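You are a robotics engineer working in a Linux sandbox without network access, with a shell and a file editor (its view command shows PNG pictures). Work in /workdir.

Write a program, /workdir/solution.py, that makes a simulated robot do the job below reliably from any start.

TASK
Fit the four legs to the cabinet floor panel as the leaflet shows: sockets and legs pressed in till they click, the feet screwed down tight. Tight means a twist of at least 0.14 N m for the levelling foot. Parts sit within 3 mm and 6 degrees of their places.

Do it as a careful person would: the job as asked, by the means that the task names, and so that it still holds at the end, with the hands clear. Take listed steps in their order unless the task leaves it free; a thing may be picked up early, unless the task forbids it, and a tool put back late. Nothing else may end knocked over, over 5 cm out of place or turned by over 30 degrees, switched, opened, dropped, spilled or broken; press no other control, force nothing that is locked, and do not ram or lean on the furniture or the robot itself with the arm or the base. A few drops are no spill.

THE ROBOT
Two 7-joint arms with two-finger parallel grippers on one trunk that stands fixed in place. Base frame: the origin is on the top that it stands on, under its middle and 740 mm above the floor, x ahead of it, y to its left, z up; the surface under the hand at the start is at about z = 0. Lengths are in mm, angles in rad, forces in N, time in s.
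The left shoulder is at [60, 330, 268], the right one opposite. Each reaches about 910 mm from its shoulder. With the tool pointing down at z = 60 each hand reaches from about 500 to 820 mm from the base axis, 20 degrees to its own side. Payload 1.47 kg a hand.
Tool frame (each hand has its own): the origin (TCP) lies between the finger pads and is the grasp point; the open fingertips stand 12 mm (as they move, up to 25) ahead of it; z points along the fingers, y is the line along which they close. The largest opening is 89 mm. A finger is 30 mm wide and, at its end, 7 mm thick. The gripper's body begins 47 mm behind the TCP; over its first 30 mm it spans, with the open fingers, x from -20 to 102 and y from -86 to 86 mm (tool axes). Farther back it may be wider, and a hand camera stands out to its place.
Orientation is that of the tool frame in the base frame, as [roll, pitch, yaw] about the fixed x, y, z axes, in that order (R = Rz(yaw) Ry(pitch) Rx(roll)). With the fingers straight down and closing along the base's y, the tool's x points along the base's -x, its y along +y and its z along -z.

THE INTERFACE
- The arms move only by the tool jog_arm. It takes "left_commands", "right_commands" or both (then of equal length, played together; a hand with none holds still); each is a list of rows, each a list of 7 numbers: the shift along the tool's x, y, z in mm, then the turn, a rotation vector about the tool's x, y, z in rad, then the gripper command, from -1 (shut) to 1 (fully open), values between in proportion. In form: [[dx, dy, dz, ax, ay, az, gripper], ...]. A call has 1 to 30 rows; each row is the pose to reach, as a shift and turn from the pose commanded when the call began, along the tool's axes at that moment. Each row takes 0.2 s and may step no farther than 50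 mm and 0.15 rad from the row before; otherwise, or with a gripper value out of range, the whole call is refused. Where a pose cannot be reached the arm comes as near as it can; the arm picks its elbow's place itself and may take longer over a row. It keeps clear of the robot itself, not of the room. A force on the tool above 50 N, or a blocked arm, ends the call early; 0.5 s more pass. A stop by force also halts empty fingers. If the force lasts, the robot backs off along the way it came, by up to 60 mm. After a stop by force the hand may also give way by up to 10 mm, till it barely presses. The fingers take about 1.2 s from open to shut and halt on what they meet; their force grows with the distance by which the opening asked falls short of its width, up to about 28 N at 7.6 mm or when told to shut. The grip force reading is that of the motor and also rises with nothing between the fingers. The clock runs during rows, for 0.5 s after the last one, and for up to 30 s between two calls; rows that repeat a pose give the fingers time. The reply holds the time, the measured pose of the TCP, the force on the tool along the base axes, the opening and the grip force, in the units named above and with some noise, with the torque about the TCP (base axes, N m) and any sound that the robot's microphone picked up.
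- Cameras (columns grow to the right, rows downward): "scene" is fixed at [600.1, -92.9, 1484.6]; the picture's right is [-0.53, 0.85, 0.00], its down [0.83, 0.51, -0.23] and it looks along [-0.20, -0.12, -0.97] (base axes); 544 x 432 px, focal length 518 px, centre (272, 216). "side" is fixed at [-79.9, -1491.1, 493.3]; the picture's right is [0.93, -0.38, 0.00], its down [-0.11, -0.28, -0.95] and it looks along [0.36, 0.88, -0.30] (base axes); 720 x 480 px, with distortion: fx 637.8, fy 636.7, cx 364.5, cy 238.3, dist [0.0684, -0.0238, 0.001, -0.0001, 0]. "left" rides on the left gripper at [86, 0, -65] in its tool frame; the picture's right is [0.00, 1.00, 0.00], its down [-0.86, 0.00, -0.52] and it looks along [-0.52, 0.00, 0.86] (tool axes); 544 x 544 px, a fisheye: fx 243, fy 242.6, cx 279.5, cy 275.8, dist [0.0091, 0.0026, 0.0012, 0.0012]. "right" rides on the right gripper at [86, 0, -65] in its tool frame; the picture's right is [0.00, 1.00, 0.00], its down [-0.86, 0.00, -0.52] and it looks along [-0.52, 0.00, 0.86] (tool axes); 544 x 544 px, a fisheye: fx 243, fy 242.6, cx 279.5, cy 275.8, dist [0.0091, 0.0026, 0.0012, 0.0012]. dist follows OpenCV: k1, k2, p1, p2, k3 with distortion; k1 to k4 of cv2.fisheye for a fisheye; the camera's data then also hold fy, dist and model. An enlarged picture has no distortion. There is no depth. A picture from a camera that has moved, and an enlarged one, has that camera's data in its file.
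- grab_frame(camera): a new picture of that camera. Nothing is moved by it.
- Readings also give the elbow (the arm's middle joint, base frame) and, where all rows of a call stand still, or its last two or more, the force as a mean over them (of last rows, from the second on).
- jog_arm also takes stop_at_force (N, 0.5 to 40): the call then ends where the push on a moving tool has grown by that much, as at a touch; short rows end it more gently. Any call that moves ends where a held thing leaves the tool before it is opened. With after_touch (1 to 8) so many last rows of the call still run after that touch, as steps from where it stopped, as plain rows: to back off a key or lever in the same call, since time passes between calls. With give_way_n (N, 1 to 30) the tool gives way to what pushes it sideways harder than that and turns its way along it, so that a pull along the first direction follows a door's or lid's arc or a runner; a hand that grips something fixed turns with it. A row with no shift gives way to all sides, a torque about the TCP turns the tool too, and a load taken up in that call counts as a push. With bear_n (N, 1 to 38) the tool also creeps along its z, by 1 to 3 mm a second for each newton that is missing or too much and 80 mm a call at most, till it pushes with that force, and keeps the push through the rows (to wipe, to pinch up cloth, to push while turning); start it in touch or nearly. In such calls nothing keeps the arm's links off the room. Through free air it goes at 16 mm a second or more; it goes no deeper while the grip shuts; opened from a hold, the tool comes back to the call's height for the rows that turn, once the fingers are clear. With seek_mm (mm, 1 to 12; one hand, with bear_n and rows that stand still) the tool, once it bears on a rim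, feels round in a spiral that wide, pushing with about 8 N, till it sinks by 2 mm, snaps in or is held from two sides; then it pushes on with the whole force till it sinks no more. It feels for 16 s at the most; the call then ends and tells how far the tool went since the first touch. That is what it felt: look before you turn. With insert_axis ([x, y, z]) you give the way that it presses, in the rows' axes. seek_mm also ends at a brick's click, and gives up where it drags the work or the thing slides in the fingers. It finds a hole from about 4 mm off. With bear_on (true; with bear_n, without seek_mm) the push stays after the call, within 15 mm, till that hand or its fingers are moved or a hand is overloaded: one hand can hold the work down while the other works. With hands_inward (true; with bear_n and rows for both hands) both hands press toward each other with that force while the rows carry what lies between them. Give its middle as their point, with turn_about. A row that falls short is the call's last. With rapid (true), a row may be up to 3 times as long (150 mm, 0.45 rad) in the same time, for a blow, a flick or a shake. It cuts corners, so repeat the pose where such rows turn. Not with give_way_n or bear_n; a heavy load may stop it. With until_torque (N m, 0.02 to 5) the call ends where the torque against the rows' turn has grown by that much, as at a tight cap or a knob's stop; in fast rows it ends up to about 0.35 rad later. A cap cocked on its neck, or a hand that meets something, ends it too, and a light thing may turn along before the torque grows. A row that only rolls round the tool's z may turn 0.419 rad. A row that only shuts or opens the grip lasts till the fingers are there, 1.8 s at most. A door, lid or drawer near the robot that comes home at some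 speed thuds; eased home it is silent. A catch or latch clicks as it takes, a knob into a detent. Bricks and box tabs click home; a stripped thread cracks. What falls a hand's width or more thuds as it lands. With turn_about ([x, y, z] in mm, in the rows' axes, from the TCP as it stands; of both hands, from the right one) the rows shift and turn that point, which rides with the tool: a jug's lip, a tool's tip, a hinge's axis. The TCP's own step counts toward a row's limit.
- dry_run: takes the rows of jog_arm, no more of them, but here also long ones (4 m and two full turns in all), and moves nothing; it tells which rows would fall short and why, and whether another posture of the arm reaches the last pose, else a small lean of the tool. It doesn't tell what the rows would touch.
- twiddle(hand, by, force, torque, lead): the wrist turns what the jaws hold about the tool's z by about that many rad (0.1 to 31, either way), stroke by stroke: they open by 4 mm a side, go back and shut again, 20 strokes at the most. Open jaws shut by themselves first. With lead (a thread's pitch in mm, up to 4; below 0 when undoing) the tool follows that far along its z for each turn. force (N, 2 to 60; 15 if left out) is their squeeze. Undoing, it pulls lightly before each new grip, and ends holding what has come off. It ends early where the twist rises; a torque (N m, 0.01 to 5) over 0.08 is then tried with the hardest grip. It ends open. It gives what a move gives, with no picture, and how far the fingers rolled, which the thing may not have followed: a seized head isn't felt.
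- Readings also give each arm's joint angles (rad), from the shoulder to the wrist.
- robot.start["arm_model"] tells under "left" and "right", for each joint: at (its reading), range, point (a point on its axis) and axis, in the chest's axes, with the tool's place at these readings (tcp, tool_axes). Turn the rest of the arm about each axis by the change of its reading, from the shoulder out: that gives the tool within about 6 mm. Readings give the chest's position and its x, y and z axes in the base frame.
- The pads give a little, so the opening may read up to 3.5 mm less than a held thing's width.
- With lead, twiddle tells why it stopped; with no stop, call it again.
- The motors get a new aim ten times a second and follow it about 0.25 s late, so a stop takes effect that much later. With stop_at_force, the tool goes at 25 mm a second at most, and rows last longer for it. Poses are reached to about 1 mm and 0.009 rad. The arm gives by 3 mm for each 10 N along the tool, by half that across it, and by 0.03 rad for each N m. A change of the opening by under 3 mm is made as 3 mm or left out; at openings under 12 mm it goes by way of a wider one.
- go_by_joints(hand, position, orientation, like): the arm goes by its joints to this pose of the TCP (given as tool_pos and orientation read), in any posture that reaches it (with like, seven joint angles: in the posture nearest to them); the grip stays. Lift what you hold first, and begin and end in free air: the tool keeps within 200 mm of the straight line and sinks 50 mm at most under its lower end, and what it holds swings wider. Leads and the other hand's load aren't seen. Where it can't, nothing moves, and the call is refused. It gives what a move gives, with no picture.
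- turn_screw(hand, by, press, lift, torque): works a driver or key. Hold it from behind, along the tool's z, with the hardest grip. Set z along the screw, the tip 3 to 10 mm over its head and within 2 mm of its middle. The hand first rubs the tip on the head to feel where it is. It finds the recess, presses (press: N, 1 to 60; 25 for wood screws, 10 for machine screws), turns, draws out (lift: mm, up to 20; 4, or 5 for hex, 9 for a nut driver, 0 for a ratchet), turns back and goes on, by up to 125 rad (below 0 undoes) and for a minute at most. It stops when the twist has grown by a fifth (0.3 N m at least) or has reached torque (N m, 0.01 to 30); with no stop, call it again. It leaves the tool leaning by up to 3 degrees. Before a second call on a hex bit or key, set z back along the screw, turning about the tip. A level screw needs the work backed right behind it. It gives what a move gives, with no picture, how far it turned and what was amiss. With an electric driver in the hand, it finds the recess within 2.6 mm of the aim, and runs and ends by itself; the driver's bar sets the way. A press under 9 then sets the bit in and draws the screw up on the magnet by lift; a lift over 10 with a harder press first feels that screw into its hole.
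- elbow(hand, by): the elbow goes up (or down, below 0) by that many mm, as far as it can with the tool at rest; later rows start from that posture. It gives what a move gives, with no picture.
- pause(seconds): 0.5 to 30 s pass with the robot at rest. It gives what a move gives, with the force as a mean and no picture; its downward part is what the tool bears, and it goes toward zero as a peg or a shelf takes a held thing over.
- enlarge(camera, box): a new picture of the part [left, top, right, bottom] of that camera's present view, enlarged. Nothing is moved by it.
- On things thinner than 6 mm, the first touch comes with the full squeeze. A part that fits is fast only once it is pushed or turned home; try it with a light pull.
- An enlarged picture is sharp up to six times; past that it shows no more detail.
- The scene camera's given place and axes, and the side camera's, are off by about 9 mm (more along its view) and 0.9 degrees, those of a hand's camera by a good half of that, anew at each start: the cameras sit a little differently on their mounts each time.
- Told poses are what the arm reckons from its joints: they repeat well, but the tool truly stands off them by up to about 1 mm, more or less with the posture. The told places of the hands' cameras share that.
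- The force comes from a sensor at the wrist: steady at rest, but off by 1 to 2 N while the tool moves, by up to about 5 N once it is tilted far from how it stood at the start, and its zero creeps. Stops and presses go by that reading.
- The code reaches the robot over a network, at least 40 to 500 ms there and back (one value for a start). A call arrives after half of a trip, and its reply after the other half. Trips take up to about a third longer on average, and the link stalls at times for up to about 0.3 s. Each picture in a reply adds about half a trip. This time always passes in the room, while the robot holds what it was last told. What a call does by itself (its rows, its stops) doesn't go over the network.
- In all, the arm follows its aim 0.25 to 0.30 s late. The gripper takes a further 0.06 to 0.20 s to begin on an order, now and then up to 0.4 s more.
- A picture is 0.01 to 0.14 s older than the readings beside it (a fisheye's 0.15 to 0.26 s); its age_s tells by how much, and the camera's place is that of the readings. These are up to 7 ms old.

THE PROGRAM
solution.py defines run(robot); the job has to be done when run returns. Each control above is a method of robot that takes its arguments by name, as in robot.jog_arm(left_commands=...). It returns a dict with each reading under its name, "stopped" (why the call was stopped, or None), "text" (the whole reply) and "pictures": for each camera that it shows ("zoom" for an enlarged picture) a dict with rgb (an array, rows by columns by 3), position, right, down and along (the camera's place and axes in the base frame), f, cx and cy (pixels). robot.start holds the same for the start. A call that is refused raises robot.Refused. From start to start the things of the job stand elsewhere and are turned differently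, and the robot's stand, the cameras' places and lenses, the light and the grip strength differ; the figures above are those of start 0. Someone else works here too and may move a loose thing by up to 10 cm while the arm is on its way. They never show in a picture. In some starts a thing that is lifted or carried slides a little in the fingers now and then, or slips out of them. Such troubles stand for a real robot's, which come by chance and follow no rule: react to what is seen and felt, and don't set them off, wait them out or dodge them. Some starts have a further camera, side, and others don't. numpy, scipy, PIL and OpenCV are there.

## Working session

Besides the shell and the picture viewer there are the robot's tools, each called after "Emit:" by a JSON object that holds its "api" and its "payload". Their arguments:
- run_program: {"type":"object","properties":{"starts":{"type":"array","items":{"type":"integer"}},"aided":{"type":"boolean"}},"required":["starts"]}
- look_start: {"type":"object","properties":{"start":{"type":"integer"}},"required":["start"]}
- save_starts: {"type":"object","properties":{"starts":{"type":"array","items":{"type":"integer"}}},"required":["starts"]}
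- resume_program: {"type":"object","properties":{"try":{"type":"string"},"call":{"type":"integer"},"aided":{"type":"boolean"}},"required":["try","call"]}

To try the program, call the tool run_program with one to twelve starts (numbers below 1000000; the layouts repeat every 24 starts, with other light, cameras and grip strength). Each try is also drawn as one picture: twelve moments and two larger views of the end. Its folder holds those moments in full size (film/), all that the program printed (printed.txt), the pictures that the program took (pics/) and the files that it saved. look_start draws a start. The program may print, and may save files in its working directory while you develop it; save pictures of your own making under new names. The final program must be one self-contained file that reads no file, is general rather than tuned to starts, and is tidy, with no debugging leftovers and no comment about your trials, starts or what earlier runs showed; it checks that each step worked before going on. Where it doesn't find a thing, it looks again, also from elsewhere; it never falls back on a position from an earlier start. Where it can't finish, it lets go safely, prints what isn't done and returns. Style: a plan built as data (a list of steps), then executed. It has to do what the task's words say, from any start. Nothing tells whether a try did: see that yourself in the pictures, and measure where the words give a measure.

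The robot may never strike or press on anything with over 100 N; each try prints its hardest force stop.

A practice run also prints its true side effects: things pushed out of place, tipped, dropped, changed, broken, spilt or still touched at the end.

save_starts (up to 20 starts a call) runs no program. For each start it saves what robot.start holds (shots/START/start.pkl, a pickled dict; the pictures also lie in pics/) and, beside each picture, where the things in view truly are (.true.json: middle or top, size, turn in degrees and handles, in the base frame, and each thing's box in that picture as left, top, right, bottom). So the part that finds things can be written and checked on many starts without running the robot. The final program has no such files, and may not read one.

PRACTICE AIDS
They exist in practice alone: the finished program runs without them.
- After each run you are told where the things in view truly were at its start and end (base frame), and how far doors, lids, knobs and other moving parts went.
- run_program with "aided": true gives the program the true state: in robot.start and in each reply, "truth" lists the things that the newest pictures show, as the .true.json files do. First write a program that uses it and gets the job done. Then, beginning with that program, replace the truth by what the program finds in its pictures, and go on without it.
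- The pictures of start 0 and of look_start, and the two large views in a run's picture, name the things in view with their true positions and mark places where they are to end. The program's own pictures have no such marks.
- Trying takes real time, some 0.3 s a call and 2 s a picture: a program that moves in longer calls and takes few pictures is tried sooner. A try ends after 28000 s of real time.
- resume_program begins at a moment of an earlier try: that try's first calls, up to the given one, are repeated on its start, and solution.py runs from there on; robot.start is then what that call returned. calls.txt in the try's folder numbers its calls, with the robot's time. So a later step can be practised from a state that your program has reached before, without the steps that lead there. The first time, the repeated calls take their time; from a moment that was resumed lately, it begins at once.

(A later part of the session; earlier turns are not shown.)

```bash
cd /workdir && cat src/50_rig.py; sed -n 1,300p src/60_job.py
```

```text
# -------------------------------------------------------------- the controls

class Rig:
    """The robot's controls, in terms of poses."""

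    def __init__(self, robot):
        self.robot = robot
        self.readings = dict(robot.start)
        self.openings = {hand: OPEN for hand in HANDS}
        # Where the hand camera's told place puts the tool, against the tool's own reading.
        self.offsets = {hand: np.zeros(3) for hand in HANDS}
        self.clicks = 0

    def call(self, name, **arguments):
        try:
            reply = getattr(self.robot, name)(**arguments)
        except self.robot.Refused as refusal:
            raise Setback(f'{name} was refused: {refusal}') from None
        self.readings.update(reply)
        self.clicks += len(re.findall('snap|click', str(reply.get('heard', ''))))
        return reply

    def joints(self, hand):
        return np.array(self.readings[f'{hand}_joint angles'], float)

    def width(self, hand):
        return self.readings[f'{hand}_gripper_width']

    def pose(self, hand):
        turn = Rotation.from_euler('xyz', self.readings[f'{hand}_orientation']).as_rotvec()
        return pose_of(self.readings[f'{hand}_tool_pos'] + self.offsets[hand], turn)

    def picture(self, camera):
        """A picture taken with the arms at rest."""
        self.call('pause', seconds=0.5)
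        picture = self.call('grab_frame', camera=camera)['pictures'][camera]
        if camera in HANDS:
            self.offsets[camera] += picture['position'] - (self.pose(camera) @ CAMERA)[:3, 3]
        return picture

    def jog(self, hand, steps, **options):
        rows = [[*map(float, step), 2 * float(self.openings[hand]) / OPEN - 1] for step in steps]
        return self.call('jog_arm', **{f'{hand}_commands': rows}, **options)

    def move(self, hand, goal, stride=30.0, **options):
        """Go straight to a pose."""
        way = inverse(self.pose(hand)) @ goal
        step = np.append(way[:3, 3], turn_of(way))
        count = min(int(max(length(step[:3]) / stride, length(step[3:]) / 0.12)) + 1, 30)
        return self.jog(hand, np.outer(np.arange(1, count + 1) / count, step), **options)

    def shift(self, hand, shift, **options):
        return self.move(hand, shifted(self.pose(hand), shift), **options)

    def roll(self, hand, last_joint):
        """Turn the hand about its own axis till the last joint reads so."""
        turn = (last_joint - self.joints(hand)[6]) * MIRROR[hand][1]
        count = int(abs(turn) / 0.3) + 1
        return self.jog(hand, np.outer(np.arange(1, count + 1) / count, (0, 0, 0, 0, 0, turn)))

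    def grip(self, hand, opening):
        self.openings[hand] = opening
        return self.jog(hand, np.zeros((1, 6)))

    def bear(self, hand, force, rows=3, shift=(0, 0, 0), **options):
        """Press straight down, at rest or while shifting."""
        axes = self.pose(hand)[:3, :3]
        steps = np.outer(np.arange(1, rows + 1) / rows, (*(shift @ axes), 0, 0, 0))
        return self.jog(hand, steps, bear_n=force, insert_axis=(-axes[2]).tolist(), **options)

    def go(self, hand, joints):
        """Go to a posture by the joints; a way that is refused is gone in shorter steps."""
        pose, start = tool_pose(hand, joints), self.joints(hand)
        try:
            return self.call('go_by_joints', hand=hand, position=pose[:3, 3].tolist(), like=joints.tolist(),
                             orientation=Rotation.from_matrix(pose[:3, :3]).as_euler('xyz').tolist())
        except Setback:
            if np.abs(joints - start).max() < 0.25:
                return self.move(hand, pose)
        reply = self.go(hand, (start + joints) / 2)
        stuck = np.abs(joints - self.joints(hand)).max() > 0.8 * np.abs(joints - start).max()
        return reply if reply['stopped'] or stuck else self.go(hand, joints)


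# ------------------------------------------------------------------- the job

NEAR = 340.0        # a part that was seen from nearer than this can be taken
TOUCH = 5.0         # N
PUSH = 38.0         # N
MOST_TURN = 32.0    # a foot is tight after about three turns
Load = namedtuple('Load', 'hand part grasp')


class Job:
    """The steps of the plan. Each checks its result, and raises Setback if it is wanting."""

    def __init__(self, robot):
        self.rig, self.scene = Rig(robot), Scene()
        self.planner = Planner(self.scene, self.rig)
        self.mounts = {camera: np.zeros(6) for camera in (*HANDS, 'scene')}
        self.load = None
        self.seen = np.zeros(GRID.shape[:2], bool)
        self.doubts = []
        self.early_views = [self.view(camera, robot.start['pictures'][camera]) for camera in self.mounts]

    # Looking

    def body(self, hand):
        if self.load and self.load.hand == hand:
            return Body(hand, self.rig.width(hand), part_spheres(self.load.part.shape, self.load.grasp.pose))
        return Body(hand, self.rig.width(hand))

    def view(self, camera, picture):
        spheres = [self.body(hand).spheres(self.rig.joints(hand)) for hand in HANDS]
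        spheres += [beads(start, end, radius) for start, end, radius in fixed_cylinders() if end[2] > 20]
        return View(camera, picture, np.concatenate(spheres), self.mounts[camera])

    def close_view(self, hand, picture):
        """A view of what is right before a hand, where only that hand can be in the way."""
        spheres = hand_spheres(round(self.rig.width(hand)))
        return View(hand, picture, np.c_[apply(self.rig.pose(hand), spheres[:, :3]), spheres[:, 3]], self.mounts[hand])

    def look(self, camera):
        return self.view(camera, self.rig.picture(camera))

    def map_room(self):
        scene, views = self.scene, self.early_views
        scene.bench = find_bench(views)
        scene.panel = find_panel(views, scene.inset(scene.bench, BENCH, at_height(GRID, 0)) > 100)
        scene.leaflet, scene.bench = find_leaflet(views, scene)

    def follow_panel(self, view):
        """Bring the panel's pose up to date; tells whether this view shows it well."""
        scene = self.scene
        view.hide(view.hull(scene.leaflet_corners()))
        panel, support, hits = fit = refine_panel(view, scene, scene.panel, (12, 6, 3, 2))
        if support < 0.6 and hits > 50 * support:
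            guess = find_panel([view, self.look('scene')], length(GRID - scene.panel[:2, 3]) < 160)
            guess = guess @ flat_pose(0, 0, np.pi * round((yaw_of(scene.panel) - yaw_of(guess)) / np.pi))
            other = refine_panel(view, scene, guess, (24, 14, 6, 3, 2))
            panel, support, hits = other if other[1] > support + 0.05 else fit
        moved = length(apply(panel, HOLES) - apply(scene.panel, HOLES)).max()
        if support < (0.4 if moved < 5 else 0.45 if moved < 12 else 0.6) or hits * support < 20:
            return False
        scene.panel = panel
        return True

    def notice(self, view):
        """Bring the list of loose parts up to date."""
        scene, eye = self.scene, view.pose[:3, 3]
        finder = PartFinder(view, scene)
        cells = at_height(GRID, 20)
        shown = view.sample(finder.known, view.project(cells)) & (length(cells - eye) < 0.8 * SIGHT)
        self.seen |= shown
        gone = [part for part in scene.loose
                if length(part.middle - eye) < max(part.distance, 0.8 * SIGHT) and finder.is_gone(part)]
        scene.loose = [part for part in scene.loose if part not in gone and part.kind in finder.kinds]
        scene.clutter += [xy for xy in finder.clutter() if all(length(xy - old) > 40 for old in scene.clutter)]
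        for xy in scene.clutter:
            finder.explain(CLUTTER, flat_pose(*xy, 0))
        parts, doubts = finder.search(SIGHT)
        for part in parts:
            same = [old for old in scene.loose if old.overlaps(part)]
            plausible = part.distance < NEAR or scene.inset(scene.bench, BENCH, part.middle) > 10
            if plausible and all(part.distance < max(old.distance, NEAR * old.is_like(part)) for old in same):
                part.failures = max((old.failures for old in same), default=0)
                scene.loose = [old for old in scene.loose if old not in same] + [part]
        doubts += [part.middle for part in gone if part.distance < SIGHT]
        self.doubts += [doubt for doubt in doubts if scene.inset(scene.bench, BENCH, doubt) > 10]

    def observe(self, hand):
        view = self.look(hand)
        self.follow_panel(view)
        self.notice(view)

    def visit(self, point, heights=(170, 240)):
        """Look at a place with the hand that gets there best, if one does."""
        planner, options = self.planner, []
        for hand in HANDS:
            station = planner.viewpoint(hand, point, heights)
            if station:
                cost = station.cost + 0.5 * self.is_parked(hand) + 3 * (not planner.is_handy(hand, station.low))
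                options.append((cost, hand, station.low))
        for _, hand, posture in sorted(options, key=lambda option: option[0]):
            with suppress(NoWay):
                self.go_empty(hand, posture)
                return self.observe(hand)

    def unseen_place(self):
        """The middle of the largest stretch of bench that has not been looked at, or None."""
        scene, cells = self.scene, at_height(GRID, 0)
        possible = (scene.inset(scene.bench, BENCH, cells) > 40) & (scene.inset(scene.leaflet, LEAFLET, cells) < 0)
        reach = np.minimum(*(length(GRID - shoulder(hand)[:2]) for hand in HANDS))
        possible &= (reach > 70) & (reach < 950) & (length(GRID) > 60)
        unseen = cv2.erode((possible & ~self.seen).astype(np.float32), disc(1))
        amount = cv2.GaussianBlur(unseen, (0, 0), 7) * unseen * np.exp(-length(cells - scene.panel[:3, 3]) / 400)
        return cells.reshape(-1, 3)[np.argmax(amount)] if amount.any() else None

    def lacks(self, kind):
        """Whether too few parts of a kind are known, or none that could be taken."""
        needed = self.scene.needed(kind)
        known = [part for part in self.scene.loose if part.kind == kind and part.distance < 0.8 * SIGHT]
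        return needed > 0 and (len(known) < needed or all(part.failures >= 3 for part in known))

    def search(self, kinds):
        """Look round till all the parts of these kinds are known."""
        scene, visited = self.scene, []
        if any(map(self.lacks, kinds)):
            # Where there are too many of a kind, one of them has been mistaken.
            for part in scene.loose:
                if sum(other.kind == part.kind for other in scene.loose) > scene.needed(part.kind):
                    part.distance = max(part.distance, 0.8 * SIGHT)
        for _ in range(16):
            if not any(map(self.lacks, kinds)):
                return
            known = [part.middle for part in scene.loose if part.distance < 0.8 * SIGHT]
            leads = [part.middle for part in scene.loose if part.distance >= 0.8 * SIGHT]
            leads += [doubt for doubt in self.doubts if all(length(doubt - place) > 60 for place in known)]
            leads = [lead for lead in leads if all(length(lead - place) > 70 for place in visited)]
            last = self.rig.pose(min(HANDS, key=self.is_parked))[:3, 3]
            place = min(leads, key=lambda lead: length(lead - last)) if leads else self.unseen_place()
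            if place is None:
                self.seen[:] = False
                break
            visited.append(place)
            self.seen |= length(GRID - place[:2]) < 50
            self.visit(place)
            self.doubts = [doubt for doubt in self.doubts if length(doubt - place) > 70]

    # Moving

    def confirm(self, hand, reply):
        """Make sure that a move through free air went through, and that the load is still in the hand."""
        if reply['stopped']:
            self.rig.call('pause', seconds=1.0)
        self.confirm_load(hand)
        if reply['stopped']:
            raise Setback(f"the {hand} arm stopped: {reply['stopped']}")

    def confirm_load(self, hand):
        if self.load and self.load.hand == hand and self.rig.width(hand) < self.load.grasp.width - 8:
            kind = self.load.part.kind
            self.release(hand)
            self.seen[:] = False
            self.doubts = [self.rig.pose(hand)[:3, 3] * (1, 1, 0)]
            raise Setback(f'a {kind} has slipped out of the {hand} hand')

    def travel(self, hand, goal):
        """Go to a posture by a clear way, which is planned anew where the arm strays from it."""
        rig, body = self.rig, self.body(hand)

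        def stray(posture):
            return length(body.centres(rig.joints(hand)) - body.centres(posture))

        for _ in range(6):
            if stray(goal).max() < 6:
                return
            route = self.planner.route(body, goal)
            for stop in [stop for a, b in zip(route, route[1:]) for stop in pieces(hand, a, b)]:
                self.confirm(hand, rig.go(hand, stop))
                if stray(stop).max() > 60:
                    break
            if stray(goal)[body.link == 7].max() < 15 and stray(goal).max() < 150:
                return
        self.planner.barred[hand].append(goal)
        raise Setback(f'the {hand} arm does not take up the posture asked for')

    def is_parked(self, hand):
        return np.abs(self.rig.joints(hand) - self.planner.parking[hand]).max() < 0.3

    def park(self, hand):
        if not self.is_parked(hand):
            self.travel(hand, self.planner.parking[hand])

    def go_empty(self, hand, goal):
        """Bring a hand to a posture and open it, with the other one out of its way."""
        self.park(OTHER[hand])
        self.travel(hand, goal)
        if self.rig.openings[hand] < OPEN:
            self.rig.grip(hand, OPEN)

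    def release(self, hand):
        if self.load:
            self.load = None
            self.rig.grip(hand, min(self.rig.width(hand) + 16, OPEN))

    def let_go(self, hand, back):
        self.release(hand)
        # After a press the commanded pose lies deep in the work, so the first row has to be long.
        self.confirm(hand, self.rig.shift(hand, back, stride=48))

    # Handling

    def sight(self, hand, pick, planned):
        """See a part afresh from above it, and from elsewhere too if that view is not clear."""
        scene = self.scene

        def sighting():
            part = next((part for part in scene.loose if part.overlaps(planned)), None)
            if not part:
                raise Setback(f'the {planned.kind} is not where it was')
            return part

        self.go_empty(hand, pick.high)
        planned.distance = np.inf
        self.observe(hand)
        if not sighting().is_like(planned):
            sighting().distance = max(sighting().distance, 1.4 * NEAR)
        if sighting().distance > NEAR:
            self.visit(sighting().middle, (130, 180))
            if planned in scene.loose:
                scene.loose.remove(planned)
            if sighting().distance > NEAR * (1 + planned.failures / 2):
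                raise Setback(f'the {planned.kind} is not clearly seen')
            self.go_empty(hand, pick.high)
        return sighting()

    def take(self, transfer):
        rig, scene, planner = self.rig, self.scene, self.planner
        hand, planned, grasp, pick = transfer.hand, transfer.part, transfer.grasp, transfer.pick
        planned.failures += 1
        part = self.sight(hand, pick, planned)
        change = part.pose @ inverse(planned.pose)
        goal = change @ pick.pose
        if (part.kind != planned.kind or length(part.middle - planned.middle) > 25 or length(turn_of(change)) > 0.3
                or planner.hand_gaps([goal], [pick.back], (grasp.width, transfer.opening),
                                     planner.solids(hand, skip_part=part)).min() < 0):
            part.failures -= 0.5
            raise Setback(f'the {part.kind} has to be taken in another way')
        rig.openings[hand] = transfer.opening
        rig.move(hand, shifted(goal, 0.6 * pick.back), stride=10)
        blocked = rig.move(hand, goal, stop_at_force=TOUCH + 1)['stopped']
        held = inverse(rig.pose(hand)) @ part.pose
        if not blocked:
            rig.grip(hand, 0.0)
        if blocked or abs(rig.width(hand) - grasp.width) > 4.5:
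            rig.grip(hand, max(transfer.opening, rig.width(hand)))
            rig.move(hand, shifted(goal, pick.back))
            rig.grip(hand, OPEN)
            part.distance = 1.4 * NEAR
            self.observe(hand)
            raise Setback(f'the fingers did not get round the {part.kind}')
        # The fingers centre the part between them.
        held = pose_of((held[0, 3], 0, held[2, 3]), (0, np.arctan2(held[0, 2], held[2, 2]), 0))
        scene.loose.remove(part)
        self.load = Load(hand, part, grasp._replace(pose=held))
        self.confirm(hand, rig.shift(hand, pick.back, stride=20))

    def nudge(self, nudge):
        """Push a part aside with the fingers, or roll it closer under their edges."""
        rig, hand, planned, pick = self.rig, nudge.hand, nudge.part, nudge.pick
        part = self.sight(hand, pick, planned)
        if length(part.pose[:3, 3] - planned.pose[:3, 3]) > 15:
            return
        goal = shifted(pick.pose, part.middle - planned.middle)
        rig.openings[hand] = nudge.opening
        rig.move(hand, shifted(goal, 0.5 * pick.back), stride=6)
        if nudge.bearing:
            if rig.move(hand, shifted(goal, -6 * UP), stride=3, stop_at_force=TOUCH - 2)['stopped']:
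                rig.bear(hand, TOUCH - 1, rows=20, shift=nudge.shift)
        elif not rig.move(hand, goal, stop_at_force=TOUCH)['stopped']:
            rig.shift(hand, nudge.shift, stride=4, stop_at_force=TOUCH)
        self.let_go(hand, pick.back)
        part.distance = 1.2 * NEAR
        rig.grip(hand, OPEN)
        self.observe(hand)

    def put_down(self, place):
        rig, (hand, part, grasp) = self.rig, self.load
        self.travel(hand, place.high)
        rig.move(hand, shifted(place.pose, -4 * UP), stop_at_force=TOUCH)
        self.confirm_load(hand)
        part.pose = place.pose @ grasp.pose
        part.rest = int(np.argmin(np.abs(np.sin(RESTS[part.kind]) - part.pose[2, 2])))
        part.distance, part.failures = 1.2 * NEAR, 0
        self.scene.loose.append(part)
        self.let_go(hand, place.back)

    def fetch(self, kind, hole):
        """Get a part into a hand that can fit it, moving it about first where need be."""
        for _ in range(7):
            self.search([kind])
            transfer = self.planner.transfer(kind, hole)
            if isinstance(transfer, Nudge):
```

```bash
cd /workdir && sed -n 300,570p src/60_job.py
```

```text
            if isinstance(transfer, Nudge):
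                self.nudge(transfer)
                continue
            self.take(transfer)
            if transfer.spot is None:
                return transfer
            self.put_down(transfer.place)
        raise Setback(f'no {kind} has come to lie handy')

    def check_hold(self, picture):
        """See how the load sits between the fingers."""
        hand, part, grasp = self.load
        self.confirm_load(hand)
        view = self.close_view(hand, picture)
        held, support, hits = find_hold(view, part.shape, grasp.pose, -self.rig.pose(hand)[2, :3])
        if part.kind == 'leg':
            end_for_end = pose_of(part.shape[-1][1] * UP, (0, np.pi, 0))
            turned, turned_support, turned_hits = refine_hold(view, part.shape, grasp.pose @ end_for_end)
            if turned_support > support + 0.15 and turned_hits > 15:
                self.load = Load(hand, part, grasp._replace(pose=turned))
                raise Setback('the leg is held the wrong way round')
        if support > 0.45 and hits > 15:
            self.load = Load(hand, part, grasp._replace(pose=held))

    def aim(self, hole):
        """Look at hole and load; returns the tool's pose that holds the part upright there, its end at height 0."""
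        rig, hand = self.rig, self.load.hand
        picture = rig.picture(hand)
        self.check_hold(picture)
        if not self.follow_panel(self.view(hand, picture)):
            raise Setback('the panel is not where it was')
        pose = upright(rig.pose(hand) @ self.load.grasp.pose, UP)
        pose[:3, 3] = self.scene.hole_pose(hole)[:3, 3]
        return pose @ inverse(self.load.grasp.pose)

    def insert(self, place, hole):
        """Lower the load into a hole, feeling for it where need be."""
        rig, (hand, part, _) = self.rig, self.load
        entry = ENTRY[part.kind]

        def depth():
            self.confirm_load(hand)
            return entry - (rig.pose(hand) @ self.load.grasp.pose)[2, 3]

        for _ in range(4):
            self.travel(hand, place.high)
            goal = self.aim(hole)
            if length(goal[:2, 3] - place.pose[:2, 3]) < 20 and length(turn_of(inverse(goal) @ place.pose)) < 0.2:
                rig.move(hand, shifted(goal, (entry + 35) * UP), stride=10)
                if not rig.move(hand, shifted(goal, (entry + 5) * UP), stop_at_force=TOUCH)['stopped']:
                    rig.move(hand, shifted(goal, (entry + 4) * UP))
                    rig.move(hand, shifted(goal, (SEAT[part.kind] - 3) * UP), stride=3, stop_at_force=TOUCH)
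                if -4 < depth() < 5:
                    rig.bear(hand, 10, rows=8)
                if -4 < depth() < 5:
                    rig.bear(hand, 10 if part.kind == 'foot' else PUSH, seek_mm=5)
                if depth() > 5:
                    return
                self.confirm(hand, rig.shift(hand, 50 * UP, stride=48))
            place = self.planner.hole_station(hand, part.kind, hole, self.load.grasp)
            if not place:
                break
        raise Setback(f'the {part.kind} does not go into hole {hole + 1}')

    def press(self, hand, clicks):
        """Press down till there is a further click; tells whether there was."""
        for force in (0.7 * PUSH, PUSH, PUSH):
            if self.rig.clicks == clicks:
                self.rig.bear(hand, force, rows=15)
        return self.rig.clicks > clicks

    def screw(self, hand, hole):
        """Turn the foot between the fingers stroke by stroke; tells whether it got tight."""
        rig = self.rig
        start, stroke = self.planner.stroke(hand, hole, rig.joints(hand))
        place, turned, lean = rig.pose(hand)[:3, 3], 0.0, 0.0
        outward = level(np.arctan2(*(place - shoulder(hand))[1::-1]))
        lowest = SEAT['foot'] + grasp_of(Part('foot', 0, np.eye(4)), 0.0).pose[2, 3]
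        self.release(hand)
        while turned < MOST_TURN:
            self.confirm(hand, rig.roll(hand, start))
            pose = rig.pose(hand)
            goal = upright(pose, -np.cos(lean) * UP - np.sin(lean) * outward)
            goal[:3, 3] = *place[:2], max(place[2] - turned * THREAD_PITCH / (2 * np.pi), lowest)
            if length(goal[:3, 3] - pose[:3, 3]) > 2.5 or length(goal[:3, 2] - pose[:3, 2]) > 0.045 - lean / 2:
                self.confirm(hand, rig.move(hand, goal))
            stroke = max(stroke, SHORT_STROKE)
            reply = rig.call('twiddle', hand=hand, by=stroke, force=20, torque=TIGHT, lead=THREAD_PITCH)
            rig.openings[hand] = max(rig.width(hand), GRIPS['foot'][0][0] + 12)
            turned += max(reply.get('fingers rolled', stroke), SHORT_STROKE)
            if reply['stopped'] and 'no room' not in reply['stopped']:
                return 'rose to the torque' in reply['stopped']
            if reply['stopped']:
                # Shorter strokes, and a slight lean away from the arm's base, give the wrist room.
                rig.grip(hand, rig.openings[hand])
                start, stroke = self.planner.stroke(hand, hole, rig.joints(hand))
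                start, stroke = start + MIRROR[hand][1] * stroke / 4, stroke / 2
                lean = min(lean + 0.03, 0.06)
        return False

    def fasten_again(self, kind, hole):
        """Press a part that stands in its hole home from above, or screw it down."""
        rig, planner = self.rig, self.planner
        grasp = grasp_of(Part(kind, 0, np.eye(4)), 0.0)
        places = [(planner.hole_station(hand, kind, hole, grasp), hand) for hand in HANDS]
        if not any(place for place, _ in places):
            raise Setback(f'no hand reaches hole {hole + 1} from above')
        place, hand = min((option for option in places if option[0]), key=lambda option: option[0].cost)
        self.go_empty(hand, place.high)
        rig.shift(hand, 35 * UP)
        if not self.follow_panel(self.look(hand)):
            raise Setback('the panel is not where it was')
        goal = place.pose.copy()
        goal[:2, 3] = self.scene.hole_pose(hole)[:2, 3]
        rig.openings[hand] = {'socket': 30.0, 'leg': 13.0, 'foot': OPEN}[kind]
        rig.move(hand, shifted(goal, place.back), stride=5)
        rig.move(hand, shifted(goal, 4 * UP), stop_at_force=TOUCH)
        return hand, self.screw(hand, hole) if kind == 'foot' else self.press(hand, rig.clicks)

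    def inspect(self, hand, kind, hole):
        """Look at a part that was just put into a hole; returns how far it stands over its seat, or None if unclear."""
        scene = self.scene
        self.rig.grip(hand, OPEN)
        picture = self.rig.picture(hand)
        view = self.view(hand, picture)
        self.follow_panel(view)
        error, support = seat_error(self.close_view(hand, picture), scene, hole)
        scene.fitted[hole].remove(kind)
        if support > 0.5 or not PartFinder(view, scene).is_gone(Part(kind, 0, scene.hole_pose(hole, SEAT[kind]))):
            scene.fitted[hole].append(kind)
        self.notice(view)
        if kind not in scene.fitted[hole]:
            raise Setback(f'the {kind} has not stayed in hole {hole + 1}')
        return error if support > 0.5 else None

    # The steps

    def survey(self):
        """Turn each hand once round to find the bench, the leaflet and the panel; then park the arms."""
        rig, planner = self.rig, self.planner
        self.map_room()
        for hand in HANDS:
            rise = planner.rise_to_turn(hand)
            if rise is not None:
                self.confirm(hand, rig.shift(hand, rise * UP))
                for last_joint in np.array([2.35, 0.8, -0.8, -2.35]) * np.copysign(1, rig.joints(hand)[6]):
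                    self.confirm(hand, rig.roll(hand, last_joint))
                    self.early_views.append(self.look(hand))
        self.map_room()
        planner.choose_parking()
        for hand in sorted(HANDS, key=lambda hand: -length(rig.pose(hand)[:3, 3] - shoulder(OTHER[hand]))):
            self.park(hand)
        self.early_views.append(self.look('scene'))
        self.map_room()

    def calibrate(self, hand):
        """Find how a hand's camera sits on its mount, by looking at the panel from all sides."""
        scene = self.scene
        holes = apply(scene.panel, HOLES)
        middle, nearest = holes.mean(0), holes[np.argmin(length(holes - shoulder(hand)))]
        target = middle + (nearest - middle) * np.clip((length((middle - shoulder(hand))[:2]) - 430) / 200, 0, 1)
        views = []
        for quarter, heights in enumerate(((150, 190), (220, 260)) * 2):
            station = self.planner.viewpoint(hand, target, heights, quarter * np.pi / 2 + np.array([-0.3, 0, 0.3]))
            if station:
                self.go_empty(hand, station.low)
                views.append(self.look(hand))
                views[-1].hide(views[-1].hull(scene.leaflet_corners()))
        if not views:
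            raise Setback(f'the {hand} hand does not get to see the panel')
        mount, panel, support, hits = calibrate(views, scene)
        if support < 0.55 or hits < 120:
            self.early_views = self.early_views[-8:] + views + [self.look('scene')]
            self.map_room()
            raise Setback(f'the {hand} camera does not find the edges of the panel')
        self.mounts[hand], scene.panel = mount, panel
        self.early_views += views
        for view in self.early_views:
            view.mount(self.mounts[view.camera])
        scene.leaflet = find_leaflet(self.early_views, scene)[0]

    def find_parts(self):
        while self.early_views:
            view = self.early_views.pop()
            if view.camera in HANDS:
                view.hide(view.hull(self.scene.leaflet_corners()))
                self.notice(view)
        self.search(SHAPES)

    def fit(self, kind, hole):
        """Bring a part to a hole, make it fast, and see that it sits at its height."""
        rig, scene = self.rig, self.scene
        self.recover()
        again = kind in scene.fitted[hole]
        if again:
            hand, fast = self.fasten_again(kind, hole)
        else:
            transfer = self.fetch(kind, hole)
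            hand, clicks = transfer.hand, rig.clicks
            self.insert(transfer.place, hole)
            scene.fitted[hole].append(kind)
            fast = self.screw(hand, hole) if kind == 'foot' else self.press(hand, clicks)
        self.let_go(hand, 95 * UP)
        error = self.inspect(hand, kind, hole)
        if error is not None and error > 2.5:
            raise Setback(f'the {kind} stands {error:.0f} mm over its seat in hole {hole + 1}')
        # A part that was home already gives no second click.
        if not fast and not (again and kind != 'foot' and error is not None and error < 1.5):
            raise Setback(f'the {kind} in hole {hole + 1} is not fast')

    def clear_hands(self):
        for hand in sorted(HANDS, key=self.is_parked):
            self.park(hand)

    def recover(self):
        """After a setback, put down whatever is in the hand."""
        if self.load:
            place = self.planner.refuge(*self.load)
            if not place:
                raise Setback(f'there is no place for the {self.load.part.kind}')
            self.put_down(place)

    def give_up(self):
        """Lower what is still in the hand till it touches, let go of it, and take the hands away."""
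        if self.load:
            hand = self.load.hand
            self.rig.shift(hand, -self.rig.pose(hand)[2, 3] * UP, stop_at_force=TOUCH)
            self.let_go(hand, HOVER * UP)
        self.clear_hands()


Step = namedtuple('Step', 'text action arguments')
PLAN = [
    Step('find the panel', Job.survey, ()),
    *(Step(f'calibrate the {hand} camera', Job.calibrate, (hand,)) for hand in HANDS),
    Step('find the parts', Job.find_parts, ()),
    *(Step(f'press in socket {hole + 1}', Job.fit, ('socket', hole)) for hole in range(len(HOLES))),
    *(Step(f'press in leg {hole + 1}', Job.fit, ('leg', hole)) for hole in range(len(HOLES))),
    *(Step(f'screw down foot {hole + 1}', Job.fit, ('foot', hole)) for hole in range(len(HOLES))),
    Step('take the hands away', Job.clear_hands, ()),
]
STAND_DOWN = [Step('put down the load', Job.recover, ()), Step('let go', Job.give_up, ())]
ATTEMPTS = 10


def carry_out(job, step):
    """Try a step till it works; tells whether it did."""
    for _ in range(ATTEMPTS):
        try:
            step.action(job, *step.arguments)
            return True
        except (Setback, ValueError, cv2.error) as setback:
            print(f'{step.text}: {setback}')
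    return False


def run(robot):
    job = Job(robot)
    for number, step in enumerate(PLAN):
        if not carry_out(job, step):
            for last_step in STAND_DOWN:
                carry_out(job, last_step)
            print('Not done:', '; '.join(step.text for step in PLAN[number:]))
            return
        print('Done:', step.text)
```

```bash
cd /workdir && cat src/10_model.py
```

```text
"""Fit four sockets, four legs and four levelling feet to a cabinet floor panel.

The hand cameras find the bench, the leaflet, the panel and the parts, and are
calibrated on the panel. Arm moves are planned against that model. Lengths are
in mm, angles in rad; a pose is a 4 x 4 matrix in the base frame.
"""

import itertools
import re
from collections import namedtuple
from contextlib import suppress
from functools import lru_cache

import cv2
import numpy as np
from scipy import ndimage
from scipy.optimize import linear_sum_assignment
from scipy.spatial.transform import Rotation

# ---------------------------------------------------------------- the things

BENCH = (1400.0, 900.0)
LEAFLET = (420.0, 193.0, 265.0)
PANEL = (450.0, 264.0, 18.0)
HOLES = np.array([[175.0, 85, 18], [-175, 85, 18], [-175, -85, 18], [175, -85, 18]])
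HOLE_RADIUS = 10.0

# A part is a stack of cylinders (from, to, radius) along its own z, which
# points up once it is fitted.
SHAPES = {
    'socket': ((0, 12, 9.75), (12, 17, 29.0), (17, 44, 20.8)),
    'leg': ((0, 75.5, 16.3), (75.5, 101, 14.3), (101, 105, 13.0)),
    'foot': ((0, 28, 19.5), (28, 40, 28.5)),
}
CLUTTER = ((0, 70, 55.0),)      # room taken up by a thing that is no part of the job
# Elevations of that axis at which a part can rest; the usual one comes first.
RESTS = {
    'socket': np.radians([90, -90, -17.5, 58]),
    'leg': np.radians([0, 90, -90]),
    'foot': np.radians([90, -90, 17.8]),
}
# Held from its upper end, then from its lower end: the width between the pads
# and the place along the axis that the fingertips reach.
GRIPS = {
    'socket': ((42.0, 20.0), (58.0, 26.0)),
    'leg': ((32.5, 38.0), (32.5, 72.0)),
    'foot': ((57.0, 17.0), (39.0, 25.0)),
}
# Height of a part's lower end over the bench: at first touch, and when home.
ENTRY = {'socket': 18.0, 'leg': 50.0, 'foot': 128.0}
SEAT = {'socket': 6.0, 'leg': 23.0, 'foot': 101.0}
THREAD_START = 110.0
THREAD_PITCH = 3.0
TIGHT = 0.22        # N m

UP = np.array([0.0, 0.0, 1.0])


class Setback(Exception):
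    """A step did not work out, and may be tried again."""


class NoWay(Setback):
    """An arm finds no clear way to a posture."""


# ------------------------------------------------------------------ geometry

def pose_of(position=(0, 0, 0), turn=(0, 0, 0)):
    """The pose with this position and this rotation vector."""
    pose = np.eye(4)
    pose[:3, :3] = cv2.Rodrigues(np.array(turn, float))[0]
    pose[:3, 3] = position
    return pose


def flat_pose(x, y, yaw):
    return pose_of((x, y, 0), (0, 0, yaw))


def inverse(pose):
    return np.linalg.inv(pose)


def apply(pose, points):
    return np.asarray(points, float) @ pose[:3, :3].T + pose[:3, 3]


def shifted(pose, shift):
    return pose_of(shift) @ pose


def turn_of(matrix):
    return Rotation.from_matrix(matrix[:3, :3]).as_rotvec()


def yaw_of(pose):
    """Heading of a pose whose y axis is level."""
    return np.arctan2(-pose[0, 1], pose[1, 1])


def length(vectors):
    return np.linalg.norm(vectors, axis=-1)


def level(heading):
    return np.array([np.cos(heading), np.sin(heading), 0])


def upright(pose, way):
    """The pose, turned on the spot as little as will make its z axis point this way."""
    lean = np.cross(pose[:3, 2], way)
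    turned = pose_of(turn=lean / np.sinc(np.arcsin(length(lean)) / np.pi)) @ pose
    turned[:3, 3] = pose[:3, 3]
    return turned


def axis_turns(axis, angles):
    """Rotation matrices about coordinate axis 0, 1 or 2."""
    i, j = (axis + 1) % 3, (axis + 2) % 3
    turns = np.zeros(np.shape(angles) + (3, 3))
    turns[..., axis, axis] = 1
    turns[..., i, i] = turns[..., j, j] = np.cos(angles)
    turns[..., j, i] = np.sin(angles)
    turns[..., i, j] = -turns[..., j, i]
    return turns


def resting_pose(kind, rest, xy, yaw, floor):
    """Pose of a part that rests on a level surface with its middle over xy."""
    elevation = RESTS[kind][rest]
    low = min(end * np.sin(elevation) - radius * np.cos(elevation)
              for *ends, radius in SHAPES[kind] for end in ends)
    back = SHAPES[kind][-1][1] / 2 * np.cos(elevation)
    return flat_pose(*xy, yaw) @ pose_of((-back, 0, floor - low), (0, np.pi / 2 - elevation, 0))


class Part:
    """A loose part; distance is that from which it was seen, lengthened where it was seen poorly."""

    def __init__(self, kind, rest, pose, distance=0.0):
        self.kind, self.rest, self.pose, self.distance = kind, rest, pose, distance
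        self.shape = SHAPES[kind]
        self.failures = 0

    @property
    def middle(self):
        return apply(self.pose, (0, 0, self.shape[-1][1] / 2))

    @property
    def standing(self):
        return abs(self.pose[2, 2]) > 0.99

    def is_like(self, other):
        return self.kind == other.kind and self.pose[:3, 2] @ other.pose[:3, 2] > 0.8

    def overlaps(self, other):
        """Whether two sightings take up the same room, and so are of the same part."""
        a, b = (part_spheres(part.shape, part.pose) for part in (self, other))
        return (length(a[:, None, :3] - b[:, :3]) < 0.7 * (a[:, 3:] + b[:, 3])).any()


# ----------------------------------------------------------------- the robot

HANDS = ('left', 'right')
OTHER = {'left': 'right', 'right': 'left'}
OPEN = 89.0
# The model is that of the right arm; the left arm is its mirror image.
MIRROR = {'left': np.array([1.0, -1, 1]), 'right': np.ones(3)}
SHOULDER = np.array([60.0, -330, 268])
OFFSETS = np.array([[0, 0, 0], [0, 0, 0], [0, -293, 0], [52.5, 0, 0],
                    [77.5, -342.5, 0], [0, 0, 0], [76, 97, 0]])
TWISTS = axis_turns(0, np.array([0, -1, 1, 1, 1, 1, -1]) * np.pi / 2)
SENSE = np.array([1, 1, 1, -1, 1, 1, 1])
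ZERO = np.array([0, 0, 0, np.pi, 0, 0, 0])
TOOL_LENGTH = 149.8
CAMERA = pose_of((86, 0, -65), (0, -0.5427, 0)) @ flat_pose(0, 0, np.pi / 2)
LOWER = np.array([-3.054, -2.025, -3.054, -0.052, -3.054, -1.658, -3.054])
UPPER = np.array([3.054, 2.059, 3.054, 3.159, 3.054, 3.107, 3.054])

# Capsules (link, end, end, radius) around the links.
LINKS = (
    (0, (0, 0, -110), (0, 0, 0), 52), (0, (0, 0, 0), (0, 45, 0), 52),
    (1, (0, 0, 85), (0, -115, 85), 52), (1, (0, -120, 85), (0, -120, 0), 50),
    (1, (0, -120, 0), (0, -210, 0), 47),
    (2, (0, 0, -90), (52, 0, 0), 48), (2, (52, 0, 0), (52, -30, 0), 45),
    (3, (0, 0, 70), (77, -60, 70), 44), (3, (77, -70, 70), (77, -70, 0), 42),
    (3, (77, -70, 0), (77, -170, 0), 41),
    (4, (0, 0, -170), (0, 60, -70), 35), (4, (0, 62, -70), (0, 62, 0), 38),
    (5, (0, 0, -30), (0, 0, 10), 42), (5, (0, 0, 10), (76, -15, 0), 42),
    (5, (76, -20, 0), (76, 70, 0), 42),
    (6, (0, 0, -30), (0, 0, 20), 42),
)
# Cylinders (end, end, radius) of the camera mast and of the right arm's base.
MAST = (
    ((0, 0, 0), (0, 0, 58), 50), ((0, 0, 58), (0, 0, 90), 33),
    ((-90, -15, 96), (70, -15, 96), 14), ((-90, 15, 96), (70, 15, 96), 14),
    ((-88, 0, 84), (-88, 0, 125), 34), ((-8, 0, 105), (-175, 0, 720), 22),
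    ((-175, 0, 700), (-175, 0, 870), 24), ((-130, -75, 820), (-130, 75, 820), 60),
)
BASE = (
    ((60, -330, 0), (60, -330, 14), 64), ((60, -330, 0), (60, -330, 170), 50),
    ((60, -330, 40), (-35, -330, 40), 32),
)
OWN_BERTH = 13.0    # the robot will not come nearer to its own arms


def shoulder(hand):
    return SHOULDER * MIRROR[hand]


def mirrored(hand, pose):
    flip = np.append(MIRROR[hand], 1)
    return pose * flip * flip[:, None]


def link_frames(joints):
    """Axes and origins of the seven links and the tool, for any batch of postures."""
    spins = axis_turns(2, np.asarray(joints) * SENSE + ZERO)
    axes, origin = np.eye(3), np.zeros(spins.shape[:-3] + (3,)) + SHOULDER
    all_axes, origins = [], []
    for i in range(7):
        origin = origin + axes @ OFFSETS[i]
        axes = axes @ TWISTS[i] @ spins[..., i, :, :]
        all_axes.append(axes)
        origins.append(origin)
    return (np.stack(all_axes + [axes], -3),
            np.stack(origins + [origin + TOOL_LENGTH * axes[..., 2]], -2))


def tool_pose(hand, joints):
    axes, origins = link_frames(joints)
    pose = np.eye(4)
    pose[:3, :3], pose[:3, 3] = axes[7], origins[7]
    return mirrored(hand, pose)


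def jacobian(axes, origins):
    """Tool speed for each joint's; shifts are in units of 300 mm."""
    spin = axes[..., :7, :, 2] * SENSE[:, None]
    shift = np.cross(spin, origins[..., 7:, :] - origins[..., :7, :]) / 300
    return np.swapaxes(np.concatenate([shift, spin], -1), -1, -2)


def postures(hand, pose, spare=0.08):
    """Postures that reach a pose, solved in closed form for many last joint angles."""
    pose = mirrored(hand, pose)
    t7 = np.arange(-2.96, 2.97, 0.08)
    wrist = pose[:3, :3] @ axis_turns(2, -t7) @ TWISTS[6].T
    span = pose[:3, 3] - TOOL_LENGTH * pose[:3, 2] - wrist @ OFFSETS[6] - SHOULDER
    upper, crank, knee, fore = -OFFSETS[2, 1], OFFSETS[3, 0], OFFSETS[4, 0], -OFFSETS[4, 1]
    m, n = crank * knee - upper * fore, crank * fore + upper * knee
    found = []
    with np.errstate(invalid='ignore', divide='ignore'):
        excess = (span ** 2).sum(1) - upper ** 2 - crank ** 2 - knee ** 2 - fore ** 2
        t4 = np.arctan2(n, m) - np.arccos(excess / 2 / np.hypot(m, n))
        c, s = np.cos(t4)[:, None], np.sin(t4)[:, None]
        a, b = crank + knee * c + fore * s, upper + knee * s - fore * c
        dx, dy = (span * wrist[..., 0]).sum(1), (span * wrist[..., 1]).sum(1)
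        for bend in (1, -1):
            t6 = np.arctan2(dx, dy) + bend * np.arccos((a * s - b * c)[:, 0] / np.hypot(dx, dy))
            z5 = wrist[..., 0] * np.sin(t6)[:, None] + wrist[..., 1] * np.cos(t6)[:, None]
            x3 = (c * span + b * z5) / (a * c + b * s)
            z3 = (s * span - a * z5) / (a * c + b * s)
            y3 = np.cross(z3, x3)
            t5 = np.arctan2((wrist[..., 2] * (c * x3 + s * z3)).sum(1), (wrist[..., 2] * y3).sum(1))
            t6 = (t6 + np.pi) % (2 * np.pi) - np.pi
            for k in (1, -1):
                t1, t2 = np.arctan2(k * z3[:, 1], k * z3[:, 0]), k * np.arccos(z3[:, 2])
                t3 = np.arctan2(k * y3[:, 2], -k * x3[:, 2])
                found.append((np.stack([t1, t2, t3, t4, t5, t6, t7], 1) - ZERO) * SENSE)
    found = np.concatenate(found)
    return found[((found > LOWER + spare) & (found < UPPER - spare)).all(1)]


def follow(hand, joints, goal, steps=4):
    """Postures along the straight line to a pose with the least joint motion, or None."""
    start = mirrored(hand, tool_pose(hand, joints))
    goal = mirrored(hand, goal)
    turn = turn_of(goal[:3, :3] @ start[:3, :3].T)
    way = [np.asarray(joints, float)]
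    for share in np.arange(1, steps + 1) / steps:
        position = start[:3, 3] + share * (goal[:3, 3] - start[:3, 3])
        facing = pose_of(turn=turn * share)[:3, :3] @ start[:3, :3]
        joints = way[-1]
        for _ in range(6):
            axes, origins = link_frames(joints)
            error = np.append((position - origins[7]) / 300, np.cross(axes[7].T, facing.T).sum(0) / 2)
            if length(error) < 1e-3:
                break
            rates = jacobian(axes, origins)
            joints = joints + rates.T @ np.linalg.solve(rates @ rates.T + 1e-4 * np.eye(6), error)
        else:
            return None
        if (joints < LOWER + 0.03).any() or (joints > UPPER - 0.03).any():
            return None
        way.append(joints)
    return np.array(way)


def beads(start, end, radius):
    """Spheres (x, y, z, radius) that fill a capsule."""
    count = 1 + int(np.ceil(length(np.subtract(end, start)) / radius))
    return np.c_[np.linspace(start, end, count), np.full(count, radius)]


def fingertip(opening):
    """How far the fingertips stand ahead of the TCP."""
    return np.interp(opening, (33, 42, 58, 75, 89), (24.5, 23.5, 21.5, 17.5, 12))


@lru_cache(maxsize=None)
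def hand_spheres(opening):
    """Spheres that fill the gripper and its camera, in the tool frame."""
    tip, pad = fingertip(opening), opening / 2
    knuckle = (0, np.interp(opening, (0, 33, 58, 89), (42, 57, 67, 77)),
               np.interp(opening, (0, 33, 58, 89), (-42, -48, -55, -68)))
    half = np.concatenate([
        beads((-12, pad + 4, tip - 4), (12, pad + 4, tip - 4), 4.5)[::2],
        *(beads((-9, pad + 7, tip - back), (9, pad + 7, tip - back), 7.5)[::3] for back in (12, 23, 34)),
        beads((0, pad + 12, tip - 45), knuckle, 12), beads(knuckle, (0, 45, -82), 12)[1:],
        [(x, y, -60, 16) for x in (-10, 10) for y in (12, 36)], [(0, 24, -90, 32), (0, 10, -120, 39)]])
    middle = [(-40, 0, -100, 23), (91, 0, -77, 22), (68, 0, -99, 11), (48, 0, -112, 11)]
    return np.concatenate([half, half * (1, -1, 1, 1), middle])


def part_spheres(shape, pose):
    """Spheres that fill a part."""
    spheres = []
    for low, high, radius in shape:
        size = min(radius, max((high - low) / 2, 6))
        if size > 0.6 * radius:
            inset = min(radius, (high - low) / 2)
            spheres += list(beads((0, 0, low + inset), (0, 0, high - inset), radius))
        else:
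            spheres += [((radius - size) * np.cos(a), (radius - size) * np.sin(a), (low + high) / 2, size)
                        for a in np.arange(10) * np.pi / 5]
    spheres = np.array(spheres, float)
    return np.c_[apply(pose, spheres[:, :3]), spheres[:, 3]]


class Body:
    """Spheres that fill one arm, its hand and the load in it."""

    def __init__(self, hand, opening=OPEN, load=None):
        groups = [(link, beads(*capsule)) for link, *capsule in LINKS]
        groups.append((7, hand_spheres(round(opening))))
        if load is not None:
            groups.append((7, load))
        self.hand, self.loaded = hand, load is not None
        self.link = np.concatenate([np.full(len(spheres), link) for link, spheres in groups])
        spheres = np.concatenate([spheres for _, spheres in groups])
        self.local, self.radius = spheres[:, :3], spheres[:, 3]

    def centres(self, joints):
        axes, origins = link_frames(joints)
        return MIRROR[self.hand] * np.concatenate(
            [self.local[self.link == i] @ np.swapaxes(axes[..., i, :, :], -1, -2) + origins[..., i, None, :]
             for i in range(8)], -2)

    def spheres(self, joints):
        return np.c_[self.centres(joints), self.radius]

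    def own_gap(self, centres):
        """The least gap between the two halves of the arm."""
        gaps = []
        for far, near in ((self.link >= 5, self.link <= 2), (self.link == 4, self.link <= 1)):
            a, b = centres[:, far], centres[:, near]
            square = (a * a).sum(2)[:, :, None] + (b * b).sum(2)[:, None] - 2 * a @ np.swapaxes(b, 1, 2)
            gaps.append((np.sqrt(np.abs(square)) - self.radius[far, None] - self.radius[near]).min((1, 2)))
        return np.minimum(*gaps)

    def gaps(self, solids, joints, berth=OWN_BERTH):
        """For each posture, the least gap around the arm and that around the hand."""
        centres = self.centres(joints)
        moving = self.link > 0
        gaps = solids.distance(centres[:, moving]) - self.radius[moving]
        in_hand = self.link[moving] == 7
        return np.minimum(gaps[:, ~in_hand].min(1), self.own_gap(centres) - berth), gaps[:, in_hand].min(1)


# ----------------------------------------------------------------- the scene

def planes(pose, rows):
    """A convex solid as six planes (normal, offset), given in the frame of a pose."""
    rows = np.array(list(rows) + [rows[0]] * (6 - len(rows)), float)
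    rows /= length(rows[:, :3])[:, None]
    normals = rows[:, :3] @ pose[:3, :3].T
    return np.c_[normals, rows[:, 3] + normals @ pose[:3, 3]]


def cylinders_of(shape, pose):
    return [(apply(pose, (0, 0, low)), apply(pose, (0, 0, high)), radius) for low, high, radius in shape]


def fixed_cylinders(mast_berth=0.0, base_berth=0.0):
    return ([(start, end, radius + mast_berth) for start, end, radius in MAST]
            + [(MIRROR[hand] * start, MIRROR[hand] * end, radius + base_berth)
               for hand in HANDS for start, end, radius in BASE])


class Solids:
    """Convex solids, cylinders and spheres to keep clear of."""

    def __init__(self, convex, cylinders, spheres):
        self.planes = np.concatenate(convex).astype(np.float32)
        starts, ends, radii = (np.array(column, np.float32) for column in zip(*cylinders))
        self.middles, self.radii = (starts + ends) / 2, radii
        self.halves = length(ends - starts) / 2
        self.axes = (ends - starts) / (2 * self.halves[:, None])
        self.spheres = spheres.astype(np.float32)

    def distance(self, points, reach=120.0):
        """Distance of each point from the nearest solid; exact only within reach."""
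        shape = points.shape[:-1]
        points = points.reshape(-1, 3).astype(np.float32)
        low, high = points.min(0) - reach, points.max(0) + reach
        sides = self.planes[:, :3] @ points.T - self.planes[:, 3:]
        least = sides.reshape(-1, 6, len(points)).max(1).min(0)

        def squares(centres):
            return np.abs((centres * centres).sum(1)[:, None] + (points * points).sum(1) - 2 * centres @ points.T)

        size = (self.halves + self.radii)[:, None]
        near = ((self.middles + size > low) & (self.middles - size < high)).all(1)
        if near.any():
            along = self.axes[near] @ points.T - (self.axes[near] * self.middles[near]).sum(1)[:, None]
            out = np.sqrt(np.abs(squares(self.middles[near]) - along ** 2)) - self.radii[near, None]
            over = np.abs(along) - self.halves[near, None]
            gaps = np.where((out > 0) & (over > 0), np.sqrt(out * out + over * over), np.maximum(out, over))
            least = np.minimum(least, gaps.min(0))
        near = ((self.spheres[:, :3] > low - 50) & (self.spheres[:, :3] < high + 50)).all(1)
        if near.any():
            gaps = np.sqrt(squares(self.spheres[near, :3])) - self.spheres[near, 3:]
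            least = np.minimum(least, gaps.min(0))
        return least.reshape(shape)


class Scene:
    """What is known of the room. The y axes of bench and leaflet point to the wall."""

    def __init__(self):
        self.bench = self.leaflet = self.panel = None
        self.loose = []
        self.clutter = []
        self.fitted = [[] for _ in HOLES]

    def hole_pose(self, hole, height=0.0):
        return self.panel @ pose_of((*HOLES[hole, :2], height))

    def needed(self, kind):
        return sum(kind not in fitted for fitted in self.fitted)

    def stack(self, hole):
        """The shape of what stands out of a hole."""
        return tuple((max(low + SEAT[kind], PANEL[2]), high + SEAT[kind], radius)
                     for kind in self.fitted[hole] for low, high, radius in SHAPES[kind]
                     if high + SEAT[kind] > PANEL[2])

    def inset(self, thing, size, points):
        """How far points lie inside the outline of the bench or the panel."""
        local = apply(inverse(thing), points)[..., :2]
        return (np.array(size[:2]) / 2 - np.abs(local)).min(-1)

    def floor(self, point):
        return PANEL[2] if self.inset(self.panel, PANEL, point) > 0 else 0.0

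    def leaflet_corners(self):
        width, depth, height = LEAFLET
        return apply(self.leaflet, [(side * width / 2, y, z) for side in (-1, 1)
                                    for y, z in ((-depth / 2, 0), (depth / 2, 0), (30, height))])

    def solids(self, spheres=np.zeros((0, 4)), skip_part=None, skip_hole=None):
        end, wall = BENCH[0] / 2, BENCH[1] / 2
        width, depth, height = LEAFLET
        convex = [
            planes(np.eye(4), [(0, 0, 1, 0)]),
            planes(self.bench, [(0, -1, 0, 25 - wall)]),
            # The shelf on the wall, with its brackets.
            planes(self.bench, [(0, -1, 0, 300 - wall), (0, -0.72, -1, -0.72 * wall - 520)]),
            # Whatever stands beyond the ends of the bench.
            planes(self.bench, [(-1, 0, 0, -end - 200), (0, 0, 1, 520)]),
            planes(self.bench, [(1, 0, 0, -end - 200), (0, 0, 1, 520)]),
            planes(self.leaflet, [(1, 0, 0, width / 2 + 12), (-1, 0, 0, width / 2 + 12), (0, 0, 1, height + 10),
                                  (0, -1, 0.46, depth / 2 + 12), (0, 1, 0, depth / 2 + 12)]),
            planes(self.panel, [(1, 0, 0, PANEL[0] / 2), (-1, 0, 0, PANEL[0] / 2), (0, 1, 0, PANEL[1] / 2),
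                                (0, -1, 0, PANEL[1] / 2), (0, 0, 1, PANEL[2])]),
        ]
        cylinders = fixed_cylinders(4, OWN_BERTH)
        for xy in self.clutter:
            cylinders += cylinders_of(CLUTTER, flat_pose(*xy, 0))
        for part in self.loose:
            if part is not skip_part:
                cylinders += cylinders_of(part.shape, part.pose)
        for hole in range(len(HOLES)):
            if hole != skip_hole:
                cylinders += cylinders_of(self.stack(hole), self.hole_pose(hole))
        return Solids(convex, cylinders, spheres)
```

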